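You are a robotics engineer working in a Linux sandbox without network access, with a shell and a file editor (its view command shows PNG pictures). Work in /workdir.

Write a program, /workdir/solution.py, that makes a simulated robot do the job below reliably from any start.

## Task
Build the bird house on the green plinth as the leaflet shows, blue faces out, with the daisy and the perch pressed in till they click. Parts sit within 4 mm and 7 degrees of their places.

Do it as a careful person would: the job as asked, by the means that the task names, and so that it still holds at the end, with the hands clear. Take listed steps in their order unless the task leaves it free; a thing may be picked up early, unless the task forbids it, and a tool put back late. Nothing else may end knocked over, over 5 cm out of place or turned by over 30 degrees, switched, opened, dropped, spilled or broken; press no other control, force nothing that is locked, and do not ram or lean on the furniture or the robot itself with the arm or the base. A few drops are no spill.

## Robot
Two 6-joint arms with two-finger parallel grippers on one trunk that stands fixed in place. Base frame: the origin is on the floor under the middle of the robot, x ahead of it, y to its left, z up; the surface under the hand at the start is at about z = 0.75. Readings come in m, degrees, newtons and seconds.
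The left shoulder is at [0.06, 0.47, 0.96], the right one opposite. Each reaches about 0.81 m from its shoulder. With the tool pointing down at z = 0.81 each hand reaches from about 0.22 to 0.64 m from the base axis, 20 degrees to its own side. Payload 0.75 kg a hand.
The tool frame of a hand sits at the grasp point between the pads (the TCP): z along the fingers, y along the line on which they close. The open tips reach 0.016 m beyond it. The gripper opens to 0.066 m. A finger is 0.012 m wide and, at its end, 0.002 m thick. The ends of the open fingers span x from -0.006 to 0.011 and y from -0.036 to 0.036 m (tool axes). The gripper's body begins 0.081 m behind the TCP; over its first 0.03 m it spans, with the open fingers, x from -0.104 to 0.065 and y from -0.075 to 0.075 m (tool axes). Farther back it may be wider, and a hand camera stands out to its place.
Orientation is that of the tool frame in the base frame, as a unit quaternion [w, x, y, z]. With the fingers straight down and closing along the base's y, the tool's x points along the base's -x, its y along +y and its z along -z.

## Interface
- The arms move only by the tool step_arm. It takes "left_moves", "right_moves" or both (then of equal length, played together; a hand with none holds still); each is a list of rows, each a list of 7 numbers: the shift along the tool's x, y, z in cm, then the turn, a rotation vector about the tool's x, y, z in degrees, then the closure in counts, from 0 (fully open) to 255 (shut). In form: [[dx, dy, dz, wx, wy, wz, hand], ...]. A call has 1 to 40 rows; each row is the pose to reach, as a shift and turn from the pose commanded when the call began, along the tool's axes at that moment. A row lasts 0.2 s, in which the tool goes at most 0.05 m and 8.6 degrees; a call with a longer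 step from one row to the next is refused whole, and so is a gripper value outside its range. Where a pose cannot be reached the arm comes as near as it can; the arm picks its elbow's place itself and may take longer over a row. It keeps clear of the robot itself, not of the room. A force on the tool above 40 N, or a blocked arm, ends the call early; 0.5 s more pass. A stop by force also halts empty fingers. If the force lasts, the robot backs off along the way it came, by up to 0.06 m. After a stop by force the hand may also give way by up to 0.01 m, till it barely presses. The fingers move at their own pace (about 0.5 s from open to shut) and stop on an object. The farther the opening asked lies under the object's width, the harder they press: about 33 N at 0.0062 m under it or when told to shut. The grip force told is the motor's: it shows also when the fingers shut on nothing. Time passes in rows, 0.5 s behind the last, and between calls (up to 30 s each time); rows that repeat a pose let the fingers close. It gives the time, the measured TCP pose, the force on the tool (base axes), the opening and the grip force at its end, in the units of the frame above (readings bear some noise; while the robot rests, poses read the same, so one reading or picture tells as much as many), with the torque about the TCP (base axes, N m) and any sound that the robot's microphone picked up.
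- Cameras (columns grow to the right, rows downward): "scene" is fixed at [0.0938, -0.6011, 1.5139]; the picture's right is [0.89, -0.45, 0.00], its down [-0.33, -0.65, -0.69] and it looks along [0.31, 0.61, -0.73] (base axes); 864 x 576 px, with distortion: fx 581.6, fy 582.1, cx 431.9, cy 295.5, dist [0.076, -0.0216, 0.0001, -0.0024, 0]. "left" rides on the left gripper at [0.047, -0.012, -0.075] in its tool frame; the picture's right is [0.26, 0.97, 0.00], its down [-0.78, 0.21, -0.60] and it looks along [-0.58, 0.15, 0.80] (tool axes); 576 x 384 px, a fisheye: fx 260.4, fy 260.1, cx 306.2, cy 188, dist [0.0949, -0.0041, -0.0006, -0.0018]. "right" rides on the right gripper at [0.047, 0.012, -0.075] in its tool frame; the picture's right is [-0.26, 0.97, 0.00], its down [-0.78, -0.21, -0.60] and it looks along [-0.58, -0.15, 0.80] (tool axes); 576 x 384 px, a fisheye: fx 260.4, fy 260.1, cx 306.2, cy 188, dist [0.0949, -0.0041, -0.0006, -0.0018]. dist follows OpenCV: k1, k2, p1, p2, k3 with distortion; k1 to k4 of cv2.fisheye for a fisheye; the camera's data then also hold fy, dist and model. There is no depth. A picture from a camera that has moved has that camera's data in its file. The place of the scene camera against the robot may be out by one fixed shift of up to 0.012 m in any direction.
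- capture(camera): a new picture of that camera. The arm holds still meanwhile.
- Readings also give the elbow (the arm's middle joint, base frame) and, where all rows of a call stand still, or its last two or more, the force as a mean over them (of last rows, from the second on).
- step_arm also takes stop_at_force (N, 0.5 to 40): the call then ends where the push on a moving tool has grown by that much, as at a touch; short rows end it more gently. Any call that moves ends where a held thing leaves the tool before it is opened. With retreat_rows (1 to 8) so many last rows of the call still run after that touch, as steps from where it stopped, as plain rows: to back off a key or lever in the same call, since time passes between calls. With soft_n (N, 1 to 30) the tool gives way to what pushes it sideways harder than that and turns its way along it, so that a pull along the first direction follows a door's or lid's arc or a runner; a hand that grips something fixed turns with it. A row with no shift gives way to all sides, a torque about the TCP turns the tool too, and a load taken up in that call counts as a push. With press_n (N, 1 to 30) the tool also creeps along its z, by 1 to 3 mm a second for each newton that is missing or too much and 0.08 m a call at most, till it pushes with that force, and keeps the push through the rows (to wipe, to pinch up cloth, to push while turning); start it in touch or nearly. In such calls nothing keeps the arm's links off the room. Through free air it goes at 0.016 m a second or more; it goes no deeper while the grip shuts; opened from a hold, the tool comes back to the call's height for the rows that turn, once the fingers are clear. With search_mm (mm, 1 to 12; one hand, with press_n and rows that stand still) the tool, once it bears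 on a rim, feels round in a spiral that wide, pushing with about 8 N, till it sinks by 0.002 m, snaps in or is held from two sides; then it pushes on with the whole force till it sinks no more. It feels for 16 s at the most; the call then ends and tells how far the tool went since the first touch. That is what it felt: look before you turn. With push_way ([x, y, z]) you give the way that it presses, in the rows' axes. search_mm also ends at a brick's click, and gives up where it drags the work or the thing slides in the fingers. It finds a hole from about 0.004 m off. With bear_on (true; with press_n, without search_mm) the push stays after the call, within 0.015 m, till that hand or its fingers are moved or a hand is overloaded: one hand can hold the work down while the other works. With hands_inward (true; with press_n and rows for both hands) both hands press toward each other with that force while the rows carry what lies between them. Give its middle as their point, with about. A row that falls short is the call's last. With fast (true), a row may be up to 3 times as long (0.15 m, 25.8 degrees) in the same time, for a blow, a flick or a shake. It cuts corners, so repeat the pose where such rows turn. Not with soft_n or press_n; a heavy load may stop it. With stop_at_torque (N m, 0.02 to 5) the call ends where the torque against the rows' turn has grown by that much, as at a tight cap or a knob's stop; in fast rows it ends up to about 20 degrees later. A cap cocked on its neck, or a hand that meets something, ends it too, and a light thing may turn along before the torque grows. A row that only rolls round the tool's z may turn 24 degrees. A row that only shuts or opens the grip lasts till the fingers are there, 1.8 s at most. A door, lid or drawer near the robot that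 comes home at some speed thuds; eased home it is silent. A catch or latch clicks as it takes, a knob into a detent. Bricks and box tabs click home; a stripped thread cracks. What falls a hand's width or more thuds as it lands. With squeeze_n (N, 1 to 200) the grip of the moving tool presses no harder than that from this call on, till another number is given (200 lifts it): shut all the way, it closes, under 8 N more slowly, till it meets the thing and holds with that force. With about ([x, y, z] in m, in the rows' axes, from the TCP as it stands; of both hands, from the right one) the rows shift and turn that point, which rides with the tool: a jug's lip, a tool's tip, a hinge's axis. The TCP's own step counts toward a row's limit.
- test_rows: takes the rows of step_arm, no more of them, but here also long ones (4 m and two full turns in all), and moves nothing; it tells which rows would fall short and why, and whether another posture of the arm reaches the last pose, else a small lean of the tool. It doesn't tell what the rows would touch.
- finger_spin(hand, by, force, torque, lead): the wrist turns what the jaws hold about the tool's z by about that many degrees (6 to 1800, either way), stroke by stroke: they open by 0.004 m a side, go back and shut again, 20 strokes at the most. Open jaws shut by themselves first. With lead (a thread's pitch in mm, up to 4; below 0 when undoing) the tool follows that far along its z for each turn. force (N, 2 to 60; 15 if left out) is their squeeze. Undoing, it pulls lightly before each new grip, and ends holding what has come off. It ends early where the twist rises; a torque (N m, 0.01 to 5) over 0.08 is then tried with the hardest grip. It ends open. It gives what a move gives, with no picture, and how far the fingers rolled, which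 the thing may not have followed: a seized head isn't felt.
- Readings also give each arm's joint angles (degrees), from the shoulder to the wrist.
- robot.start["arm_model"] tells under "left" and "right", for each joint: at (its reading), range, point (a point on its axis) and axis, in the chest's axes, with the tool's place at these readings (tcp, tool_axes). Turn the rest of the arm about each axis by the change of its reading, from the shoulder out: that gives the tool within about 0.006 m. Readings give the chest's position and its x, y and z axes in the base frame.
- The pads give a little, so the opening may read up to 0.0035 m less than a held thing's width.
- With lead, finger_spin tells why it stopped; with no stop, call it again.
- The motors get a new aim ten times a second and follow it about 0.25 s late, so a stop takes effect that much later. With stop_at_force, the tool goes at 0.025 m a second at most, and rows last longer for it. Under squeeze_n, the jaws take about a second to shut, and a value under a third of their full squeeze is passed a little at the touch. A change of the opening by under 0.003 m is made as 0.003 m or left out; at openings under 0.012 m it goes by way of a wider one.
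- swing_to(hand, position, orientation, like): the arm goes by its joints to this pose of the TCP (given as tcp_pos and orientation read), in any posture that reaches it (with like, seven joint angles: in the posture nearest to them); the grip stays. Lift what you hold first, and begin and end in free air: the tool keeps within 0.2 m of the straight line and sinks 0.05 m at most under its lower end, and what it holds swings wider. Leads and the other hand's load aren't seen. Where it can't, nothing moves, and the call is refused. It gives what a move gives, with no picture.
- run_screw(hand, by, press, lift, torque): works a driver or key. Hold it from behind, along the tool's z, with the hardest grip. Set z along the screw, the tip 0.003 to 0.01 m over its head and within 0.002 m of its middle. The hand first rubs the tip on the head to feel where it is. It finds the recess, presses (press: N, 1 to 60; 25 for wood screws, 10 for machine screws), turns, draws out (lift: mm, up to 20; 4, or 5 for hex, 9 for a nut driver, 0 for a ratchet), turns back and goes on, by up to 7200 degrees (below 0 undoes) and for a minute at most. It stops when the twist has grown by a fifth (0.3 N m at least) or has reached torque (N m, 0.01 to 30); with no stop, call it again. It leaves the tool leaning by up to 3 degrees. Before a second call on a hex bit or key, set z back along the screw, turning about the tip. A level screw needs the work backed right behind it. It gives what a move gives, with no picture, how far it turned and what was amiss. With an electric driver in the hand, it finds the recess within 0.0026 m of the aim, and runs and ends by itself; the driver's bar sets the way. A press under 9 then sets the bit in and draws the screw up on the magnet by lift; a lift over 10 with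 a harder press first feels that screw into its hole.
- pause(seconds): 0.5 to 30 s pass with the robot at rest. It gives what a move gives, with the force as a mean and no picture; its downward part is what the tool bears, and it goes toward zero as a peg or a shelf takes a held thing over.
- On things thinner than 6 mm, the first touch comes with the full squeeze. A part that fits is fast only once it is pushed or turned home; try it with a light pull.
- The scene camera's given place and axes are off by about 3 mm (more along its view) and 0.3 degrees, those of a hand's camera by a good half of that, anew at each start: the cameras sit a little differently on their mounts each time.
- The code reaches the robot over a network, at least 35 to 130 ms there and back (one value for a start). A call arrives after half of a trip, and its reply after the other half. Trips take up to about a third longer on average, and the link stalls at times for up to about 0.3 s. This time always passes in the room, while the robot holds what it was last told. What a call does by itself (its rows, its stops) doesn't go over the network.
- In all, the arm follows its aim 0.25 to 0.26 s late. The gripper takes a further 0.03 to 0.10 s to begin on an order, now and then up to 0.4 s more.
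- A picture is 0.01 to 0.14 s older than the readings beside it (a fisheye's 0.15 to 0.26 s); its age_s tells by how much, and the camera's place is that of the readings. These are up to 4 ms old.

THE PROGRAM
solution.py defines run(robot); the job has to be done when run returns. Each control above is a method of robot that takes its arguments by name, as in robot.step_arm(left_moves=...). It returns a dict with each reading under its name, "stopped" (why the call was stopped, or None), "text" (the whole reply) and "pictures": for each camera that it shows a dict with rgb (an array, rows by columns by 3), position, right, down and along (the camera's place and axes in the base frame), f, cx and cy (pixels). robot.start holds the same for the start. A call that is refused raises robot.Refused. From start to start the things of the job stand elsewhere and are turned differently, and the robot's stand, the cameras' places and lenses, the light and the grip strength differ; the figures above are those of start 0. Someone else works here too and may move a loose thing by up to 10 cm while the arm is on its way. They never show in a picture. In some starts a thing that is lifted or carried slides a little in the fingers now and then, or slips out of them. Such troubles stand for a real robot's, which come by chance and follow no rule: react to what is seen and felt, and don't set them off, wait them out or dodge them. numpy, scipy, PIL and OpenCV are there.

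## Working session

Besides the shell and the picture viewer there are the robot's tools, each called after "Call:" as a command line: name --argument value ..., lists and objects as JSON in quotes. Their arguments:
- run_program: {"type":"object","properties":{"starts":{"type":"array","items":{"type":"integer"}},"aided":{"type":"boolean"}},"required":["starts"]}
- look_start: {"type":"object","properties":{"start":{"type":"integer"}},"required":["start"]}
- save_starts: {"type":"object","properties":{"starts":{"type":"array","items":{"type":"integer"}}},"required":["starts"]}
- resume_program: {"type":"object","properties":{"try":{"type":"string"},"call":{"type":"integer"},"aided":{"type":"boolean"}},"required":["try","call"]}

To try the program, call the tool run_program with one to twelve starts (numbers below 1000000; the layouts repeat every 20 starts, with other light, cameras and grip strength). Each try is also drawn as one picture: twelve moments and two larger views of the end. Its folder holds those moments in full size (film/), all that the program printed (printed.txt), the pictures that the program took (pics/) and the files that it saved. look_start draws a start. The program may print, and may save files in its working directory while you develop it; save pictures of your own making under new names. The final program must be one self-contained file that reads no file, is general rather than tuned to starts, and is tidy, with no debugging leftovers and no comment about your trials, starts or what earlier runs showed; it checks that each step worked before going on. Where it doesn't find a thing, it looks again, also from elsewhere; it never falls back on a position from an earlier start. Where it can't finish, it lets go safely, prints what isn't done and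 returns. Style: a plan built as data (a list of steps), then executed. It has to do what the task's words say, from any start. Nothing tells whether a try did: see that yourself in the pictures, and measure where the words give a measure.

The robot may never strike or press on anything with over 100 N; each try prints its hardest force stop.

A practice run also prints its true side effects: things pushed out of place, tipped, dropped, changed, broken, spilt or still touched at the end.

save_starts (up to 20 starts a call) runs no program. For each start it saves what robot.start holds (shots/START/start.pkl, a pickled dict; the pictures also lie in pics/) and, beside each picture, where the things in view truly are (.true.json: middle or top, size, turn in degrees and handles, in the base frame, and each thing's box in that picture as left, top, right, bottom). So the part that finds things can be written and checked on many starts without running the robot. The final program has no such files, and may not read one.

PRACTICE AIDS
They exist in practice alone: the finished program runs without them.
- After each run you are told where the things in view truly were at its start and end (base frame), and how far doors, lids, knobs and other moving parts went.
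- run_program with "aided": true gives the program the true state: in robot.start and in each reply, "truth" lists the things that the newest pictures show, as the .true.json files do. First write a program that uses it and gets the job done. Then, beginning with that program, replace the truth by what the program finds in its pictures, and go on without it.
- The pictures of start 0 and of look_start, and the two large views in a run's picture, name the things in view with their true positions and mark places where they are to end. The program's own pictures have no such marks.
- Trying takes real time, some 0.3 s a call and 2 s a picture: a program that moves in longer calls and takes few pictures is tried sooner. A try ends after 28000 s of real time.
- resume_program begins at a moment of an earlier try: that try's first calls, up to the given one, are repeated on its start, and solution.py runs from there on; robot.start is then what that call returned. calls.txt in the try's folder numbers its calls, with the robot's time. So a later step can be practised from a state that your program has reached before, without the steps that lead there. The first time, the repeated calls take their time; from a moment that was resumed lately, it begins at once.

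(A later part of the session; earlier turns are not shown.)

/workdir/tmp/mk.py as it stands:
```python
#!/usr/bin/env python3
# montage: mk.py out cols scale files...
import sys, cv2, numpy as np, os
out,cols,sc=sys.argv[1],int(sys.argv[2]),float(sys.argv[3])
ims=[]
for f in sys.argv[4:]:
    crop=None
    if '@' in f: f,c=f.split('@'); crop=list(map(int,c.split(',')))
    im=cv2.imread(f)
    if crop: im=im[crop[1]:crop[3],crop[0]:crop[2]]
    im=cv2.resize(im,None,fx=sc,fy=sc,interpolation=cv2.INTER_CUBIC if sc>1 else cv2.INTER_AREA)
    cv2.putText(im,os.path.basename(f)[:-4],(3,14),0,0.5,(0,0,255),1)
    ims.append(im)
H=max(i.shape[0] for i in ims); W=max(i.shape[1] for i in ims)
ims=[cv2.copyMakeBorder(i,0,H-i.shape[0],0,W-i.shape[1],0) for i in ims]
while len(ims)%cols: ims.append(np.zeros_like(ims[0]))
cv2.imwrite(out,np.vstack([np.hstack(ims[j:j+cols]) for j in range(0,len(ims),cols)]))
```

Call:
run_program --starts '[0]' --aided true

```text
start 0: the program ran to its end; ended at 230 s after 148 calls; force stops 0; side effects: none; picture: runs/006_start0/film.png
truly, at the start (base frame, m): bird house plinth middle [0.429, 0.044, 0.763], turned -77.0 degrees; grooved post middle [0.388, 0.292, 0.82], turned -84.0 degrees; grooved post middle [0.467, 0.3, 0.82], turned 6.0 degrees; grooved post middle [0.394, 0.227, 0.82], turned -84.0 degrees; grooved post middle [0.474, 0.236, 0.82], turned -174.0 degrees; side wall middle [0.343, 0.408, 0.81], turned -84.0 degrees; side wall middle [0.391, 0.413, 0.81], turned -84.0 degrees; drilled gable middle [0.442, 0.418, 0.841], turned -84.0 degrees; plain gable middle [0.487, 0.423, 0.841], turned -84.0 degrees; picket fence middle [0.438, -0.333, 0.792], turned -90.0 degrees; picket fence middle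 [0.491, -0.333, 0.792], turned -90.0 degrees; pitched roof middle [0.452, -0.173, 0.809], turned -90.0 degrees; daisy ring middle [0.364, -0.285, 0.767], turned -90.0 degrees; perch peg middle [0.351, -0.373, 0.767], turned 79.0 degrees; parts board middle [0.432, -0.233, 0.761], turned -90.0 degrees; leaflet middle [0.65, -0.19, 0.883], turned -90.0 degrees
truly, at the end (base frame, m): bird house plinth middle [0.429, 0.044, 0.763], turned -77.0 degrees; grooved post middle [0.387, 0.292, 0.82], turned -84.0 degrees; grooved post middle [0.467, 0.3, 0.82], turned 6.0 degrees; grooved post middle [0.354, 0.223, 0.782], turned -86.0 degrees; grooved post middle [0.473, 0.236, 0.82], turned -174.0 degrees; side wall middle [0.343, 0.408, 0.81], turned -84.0 degrees; side wall middle [0.39, 0.413, 0.81], turned -84.0 degrees; drilled gable middle [0.442, 0.417, 0.841], turned -84.0 degrees; plain gable middle [0.486, 0.423, 0.841], turned -84.0 degrees; picket fence middle [0.44, -0.334, 0.802], turned -90.0 degrees; picket fence middle [0.486, -0.335, 0.792], turned -90.0 degrees; pitched roof middle [0.448, -0.173, 0.809], turned -90.0 degrees; daisy ring middle [0.36, -0.286, 0.767], turned -90.0 degrees; perch peg middle [0.346, -0.373, 0.767], turned 78.0 degrees; parts board middle [0.429, -0.234, 0.761], turned -91.0 degrees; leaflet middle [0.65, -0.19, 0.883], turned -90.0 degrees
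truly, parts that move: thirty second key slides from 0 (shut) to 2 (open) mm: -0 at the start, -0 to -0 on the way, -0 at the end; sixty second key slides from 0 (shut) to 2 (open) mm: -0 at the start, -0 to -0 on the way, -0 at the end; glue nozzle turns from 0 (shut) to 120 (open) degrees: 120 at the start, 120 to 120 on the way, 120 at the end
width 0.0659 0.1
width 0.05 0.0
width 0.035 0.1
width 0.019 0.1
width 0.0101 0.1
width 0.0 25.0
width 0.0659 0.1
width 0.0659 0.0
width 0.05 0.0
width 0.035 0.1
width 0.019 0.0
width 0.0101 0.0
width 0.0 25.5
width 0.0659 0.0
width 0.0209 33.1
None [-1.1 -2.8 -2.6 -1.1  0.4  0.1]
None [ 15.8 -12.7 -10.9  -0.    3.6  -5.5]
put stopped in row 9 (left hand): the force on the tool changed by as much as was asked; the commanded pose now lies on the row's line, as far along as the tool got [ 0.9  0.2 16.2  0.1 -0.4  0.2]
width 0.0659 0.1
width 0.0047 32.8
None [-4.3 -3.4 -5.7 -1.3  0.8  0.5]
None [-3.2 -2.8 -4.5 -1.   0.3  0.4]
put None [ 1.2  0.1 20.7 -0.4 -0.6  0.4]
width 0.0348 0.0
width 0.0509 32.9
None [ 0.2  1.7 14.3  1.  -0.3  0.3]
None [-0.2  2.9 13.6  0.8 -0.5  0.4]
put None [ 0.5 -1.4  3.1 -0.2  0.5  0.3]
width 0.0659 0.1
width 0.0047 33.1
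None [-0.4  2.8  9.9  1.3 -0.4  0.2]
None [ -5.9   2.5  -1.3   0.1   1.3 -15.8]
put stopped in row 9 (right hand): the force on the tool changed by as much as was asked; the commanded pose now lies on the row's line, as far along as the tool got [ 2.1  0.2 10.2  0.   0.1  0.5]
width 0.0348 0.0
width 0.0133 32.6
None [-275.5 -260.   -30.1  -21.6  -38.5  -60.5]
None [-249.5 -202.6 -104.7   -7.4  -34.4  -76.3]
put None [ 6.5 -0.6 18.   0.4 -0.8  0.1]
width 0.0503 0.1
```

```bash
cd /workdir; P=runs/006_start0/pics; ls $P/*.png | xargs -n1 basename | tr '\n' ' ' | sed 's/.png//g'; F=($(ls $P/*.png | grep -v scene | tail -n +15)); python3 tmp/mk.py tmp/a.jpg 5 0.72 ${F[@]}
```

```text
000_left 000_right 000_scene 002_left 004_left 007_left 009_left 011_left 014_left 017_right 020_right 022_right 024_right 027_right 029_right 041_left 043_left 049_right 051_right 052_left 053_scene 071_left 073_left 079_right 081_right 082_left 083_scene 102_right 104_right 110_left 112_left 113_right 114_scene 130_right 133_right 138_left 140_left 141_right 142_scene 158_right 160_right 165_left 167_left 168_right 169_scene 
```

View /workdir/tmp/a.jpg

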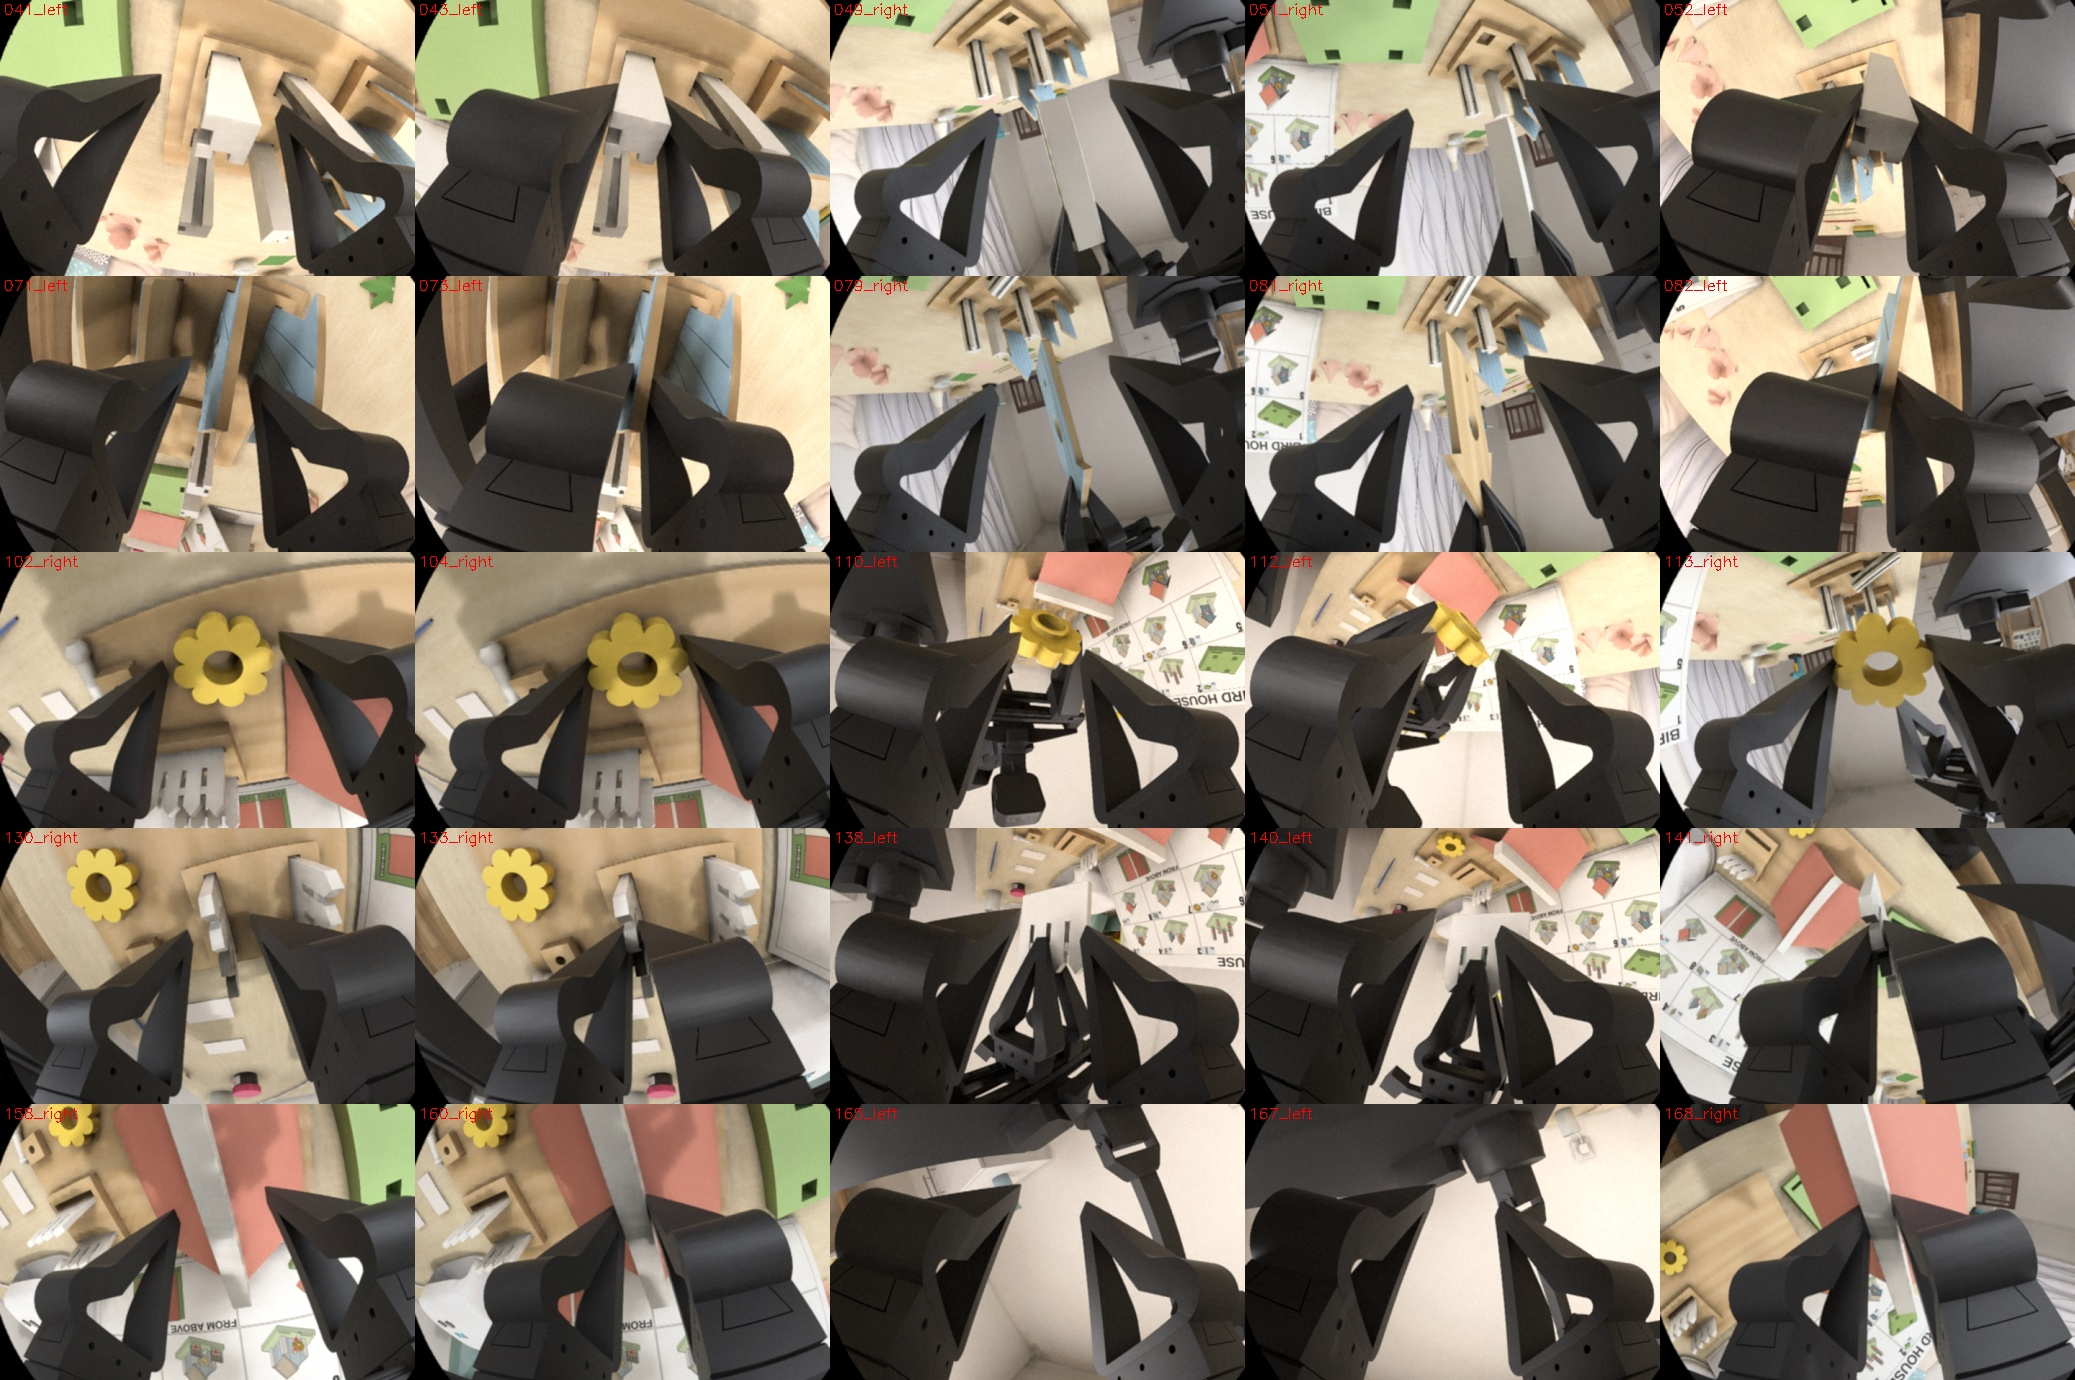

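```bash
cd /workdir; P=runs/006_start0/pics; python3 tmp/mk.py tmp/a.jpg 4 3.6 $P/049_right.png@250,90,380,220 $P/051_right.png@290,120,420,250 $P/079_right.png@250,70,380,200 $P/081_right.png@230,50,360,180 $P/110_left.png@235,50,365,180 $P/112_left.png@230,50,360,180 $P/138_left.png@250,50,380,180 $P/140_left.png@255,80,385,210
```

```text
(no output)
```

View /workdir/tmp/a.jpg

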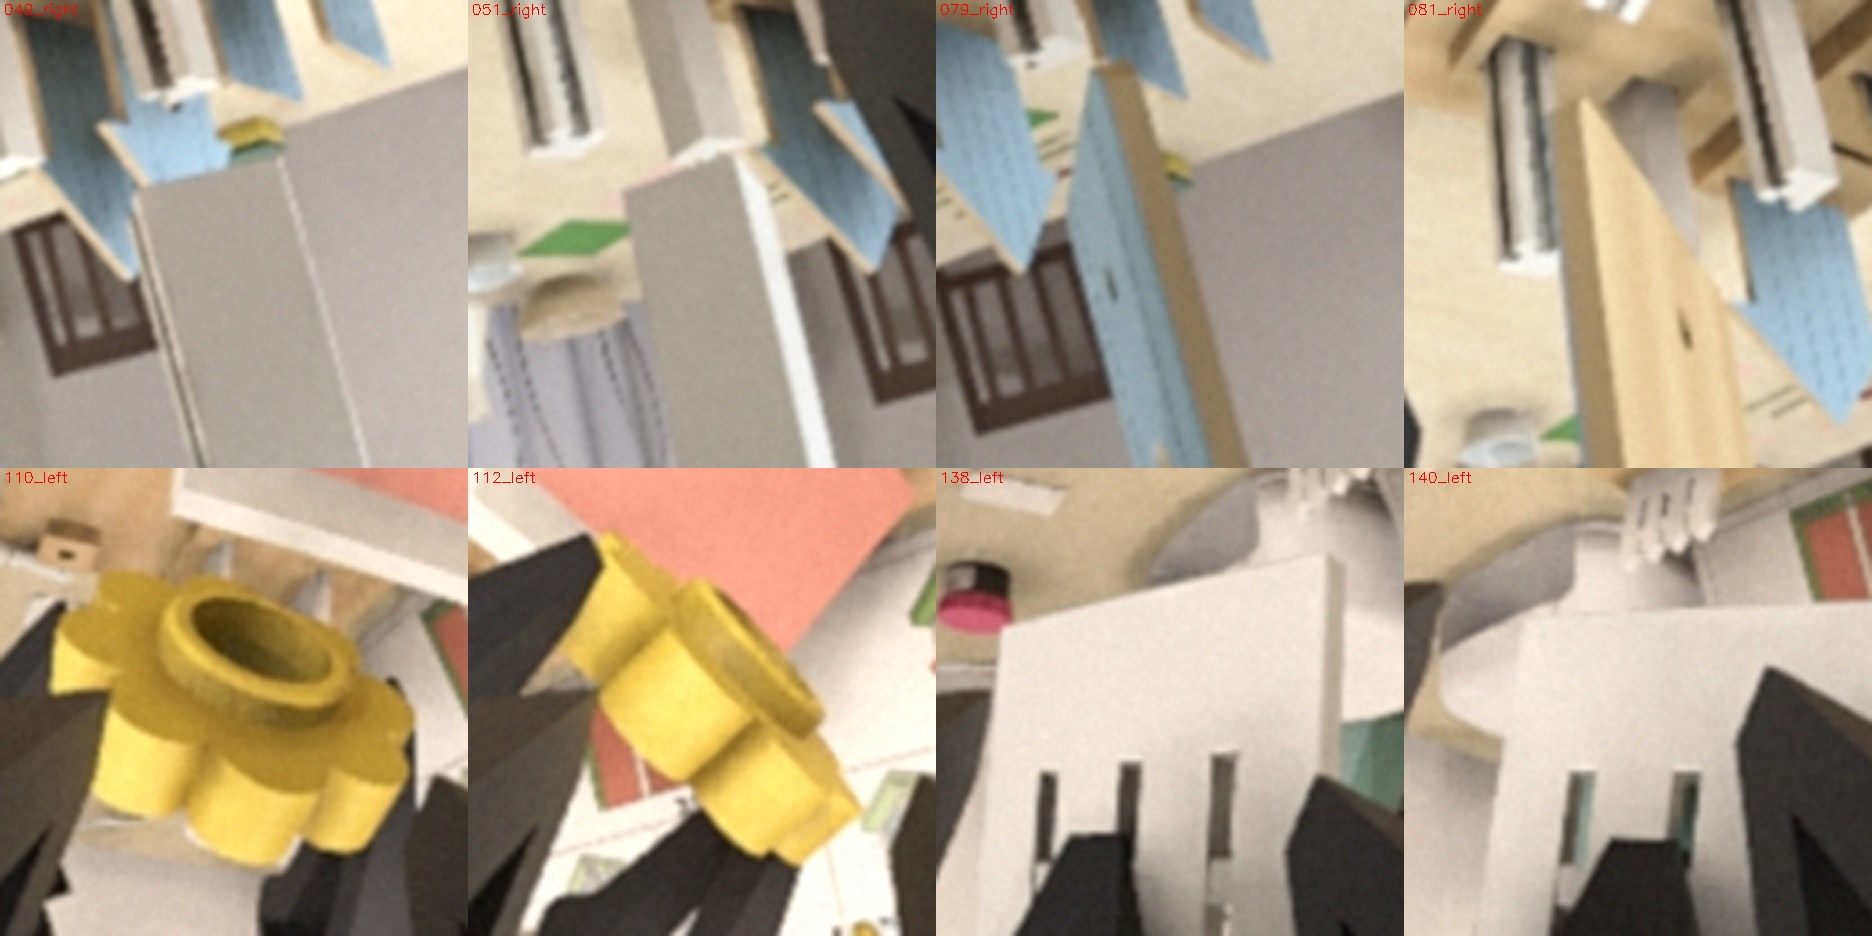

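```bash
cd /workdir; ls; wc -l dev/*.py tmp/*.py; ls runs
```

```text
dev
pics
runs
shots
solution.py
src
start0
tmp
   62 dev/base.py
   39 dev/kin.py
   15 dev/plot.py
   49 dev/shapes0.py
  109 dev/vis.py
   41 tmp/ba0.py
   37 tmp/ba1.py
   18 tmp/err.py
   24 tmp/id.py
    9 tmp/lay.py
   17 tmp/mk.py
   12 tmp/mont.py
   10 tmp/r2.py
   27 tmp/rect.py
   23 tmp/sw.py
   10 tmp/t1.py
  502 total
002_start0
003_start0
004_start0
005_start0
006_start0
```

```bash
cd /workdir; cat dev/kin.py dev/base.py
```

```text
import numpy as np
from scipy.spatial.transform import Rotation as Rot
def rx(a): c,s=np.cos(a),np.sin(a); return np.array([[1,0,0],[0,c,-s],[0,s,c]])
def ry(a): c,s=np.cos(a),np.sin(a); return np.array([[c,0,s],[0,1,0],[-s,0,c]])
def rz(a): c,s=np.cos(a),np.sin(a); return np.array([[c,-s,0],[s,c,0],[0,0,1]])
def pose(R=np.eye(3),p=(0,0,0)):
    T=np.eye(4); T[:3,:3]=R; T[:3,3]=p; return T
def inv(T): return pose(T[:3,:3].T,-T[:3,:3].T@T[:3,3])
def R_of(q): return Rot.from_quat([q[1],q[2],q[3],q[0]]).as_matrix()
def quat(R): q=Rot.from_matrix(R).as_quat(); return [q[3],q[0],q[1],q[2]]
def logR(R): return Rot.from_matrix(R).as_rotvec()
def expR(w): return Rot.from_rotvec(w).as_matrix()
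D=np.pi/180
UP=np.array([0.05955,0,0.3]); FORE=0.3; HAND=0.1997
LO=np.array([-175,-104,2,-175,-105,-175])*D; HI=np.array([175,70,178,175,126,175])*D
class Kin:
    def __init__(s,name):
        s.sg=1 if name=='right' else -1
        s.sh=np.array([0.06,-0.47*s.sg,0.9599])
    def frames(s,q):
        R1=rz(s.sg*q[0]); R2=R1@ry(q[1]); e=s.sh+R2@UP; R3=R2@ry(q[2]); w=e+R3[:,2]*FORE
        R4=R3@rz(s.sg*q[3]); R5=R4@ry(q[4]); R6=R5@rz(s.sg*q[5])
        axes=[np.array([0,0,s.sg]),R1[:,1],R2[:,1],s.sg*R3[:,2],R4[:,1],s.sg*R5[:,2]]
        return pose(R6,w+R6[:,2]*HAND),axes,[s.sh,s.sh,e,w,w,w]
    def fk(s,q): return s.frames(q)[0]
    def jac(s,q):
        T,ax,pt=s.frames(q)
        return np.array([np.r_[np.cross(a,T[:3,3]-p),a] for a,p in zip(ax,pt)]).T
    def ik(s,T,flip=False):
        w=T[:3,3]-T[:3,2]*HAND-s.sh; r=np.hypot(w[0],w[1]); d=np.linalg.norm(w); L=np.linalg.norm(UP); a0=np.arctan2(UP[0],UP[2])
        c=(d*d-L*L-FORE**2)/(2*L*FORE)
        if abs(c)>1: return None
        b=np.arccos(c); q1=np.arctan2(w[1],w[0])
        q2=np.arctan2(r,w[2])-np.arctan2(FORE*np.sin(b),L+FORE*c)-a0; q3=b+a0
        M=(rz(q1)@ry(q2+q3)).T@T[:3,:3]
        k=-1 if flip else 1
        q5=k*np.arccos(np.clip(M[2,2],-1,1)); q4=np.arctan2(k*M[1,2],k*M[0,2]); q6=np.arctan2(k*M[2,1],-k*M[2,0])
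        return np.array([s.sg*q1,q2,q3,s.sg*q4,q5,s.sg*q6])
def q6(j): return np.array(j)[[0,1,3,4,5,6]]*D
import sys,pickle,time
sys.path.insert(0,'/workdir/dev')
from kin import *
np.set_printoptions(precision=4,suppress=True,linewidth=200)
DOWN=np.array([[-1,0,0],[0,1,0],[0,0,-1.]])
class Log:
    def __init__(s,robot): s.robot=robot; s.start=robot.start; s.Refused=robot.Refused; s.f=open('log.pkl','wb'); pickle.dump(('start',{},robot.start),s.f)
    def __getattr__(s,n):
        def f(**kw):
            r=getattr(s.robot,n)(**kw); pickle.dump((n,kw,r),s.f); s.f.flush(); return r
        return f
def load(run):
    f=open(run+'/log.pkl','rb'); L=[]
    while True:
        try: L.append(pickle.load(f))
        except EOFError: return L
def campose(p): 
    R=np.array([p['right'],p['down'],p['along']]).T; u,_,v=np.linalg.svd(R); return pose(u@v,p['position'])
class Arm:
    def __init__(s,robot,name):
        s.robot=robot; s.name=name; s.r=robot.start; s.grip=0; s.k=Kin(name)
        s.cmd=pose(DOWN,s.r[name+'_tcp_pos'])
        s.X=inv(s.T)@campose(robot.start['pictures'][name])
    @property
    def T(s): return pose(R_of(s.r[s.name+'_orientation']),s.r[s.name+'_tcp_pos'])
    @property
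    def q(s): return q6(s.r[s.name+'_joint angles'])
    def rows(s,Ts,hold=1,**kw):
        rows=[]
        for T in Ts:
            d=inv(s.cmd)@T; rows.append([*map(float,d[:3,3]*100),*map(float,logR(d[:3,:3])/D),s.grip])
        rows+=[rows[-1]]*hold
        s.r=s.robot.step_arm(**{s.name+'_moves':rows},**kw); s.cmd=Ts[-1]
        return s.r
    def line(s,T,step=0.03,**kw):
        d=T[:3,3]-s.cmd[:3,3]; w=logR(T[:3,:3]@s.cmd[:3,:3].T)
        n=int(max(1,np.ceil(np.linalg.norm(d)/step),np.ceil(np.linalg.norm(w)/D/8)))
        return s.rows([pose(expR(w*i/n)@s.cmd[:3,:3],s.cmd[:3,3]+d*i/n) for i in range(1,n+1)],**kw)
    def joint(s,T):
        q0=s.k.ik(s.cmd); q1=s.k.ik(T); n=1
        while True:
            Ts=[s.k.fk(q0+(q1-q0)*i/n) for i in range(n+1)]
            if all(np.linalg.norm((inv(a)@b)[:3,3])<0.04 and np.linalg.norm(logR((inv(a)@b)[:3,:3]))<8*D for a,b in zip(Ts,Ts[1:])): break
            n+=1
        Ts=Ts[1:]
        while Ts:
            s.rows(Ts[:20],hold=1 if len(Ts)<=20 else 0); Ts=Ts[20:]
    def ok(s,T):
        q=s.k.ik(T); return q is not None and (q>LO+3*D).all() and (q<HI-3*D).all() and q[2]>25*D and q[4]>12*D
    def view(s,target,dist,az,el,off=(0,-0.3)):
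        # camera at target+dist*dir(az,el); choose the roll
        d=-np.array([np.cos(az*D)*np.cos(el*D),np.sin(az*D)*np.cos(el*D),np.sin(el*D)]); c=np.array(target)-d*dist
        v=np.array([off[0],off[1],1.]); v/=np.linalg.norm(v)
        R0=Rot.align_vectors([d],[v])[0].as_matrix(); best=None
        for a in range(0,360,10):
            T=pose(expR(d*a*D)@R0,c)@inv(s.X)
            if s.ok(T):
                cost=T[2,2]+0.3*abs(T[2,1])+0.05*np.abs(s.k.ik(T)-s.q).max()
                if best is None or cost<best[0]: best=(cost,T)
    def err(s):
        T=s.T; return np.r_[(T[:3,3]-s.cmd[:3,3])*1e3,logR(T[:3,:3]@s.cmd[:3,:3].T)/D].round(1)
```

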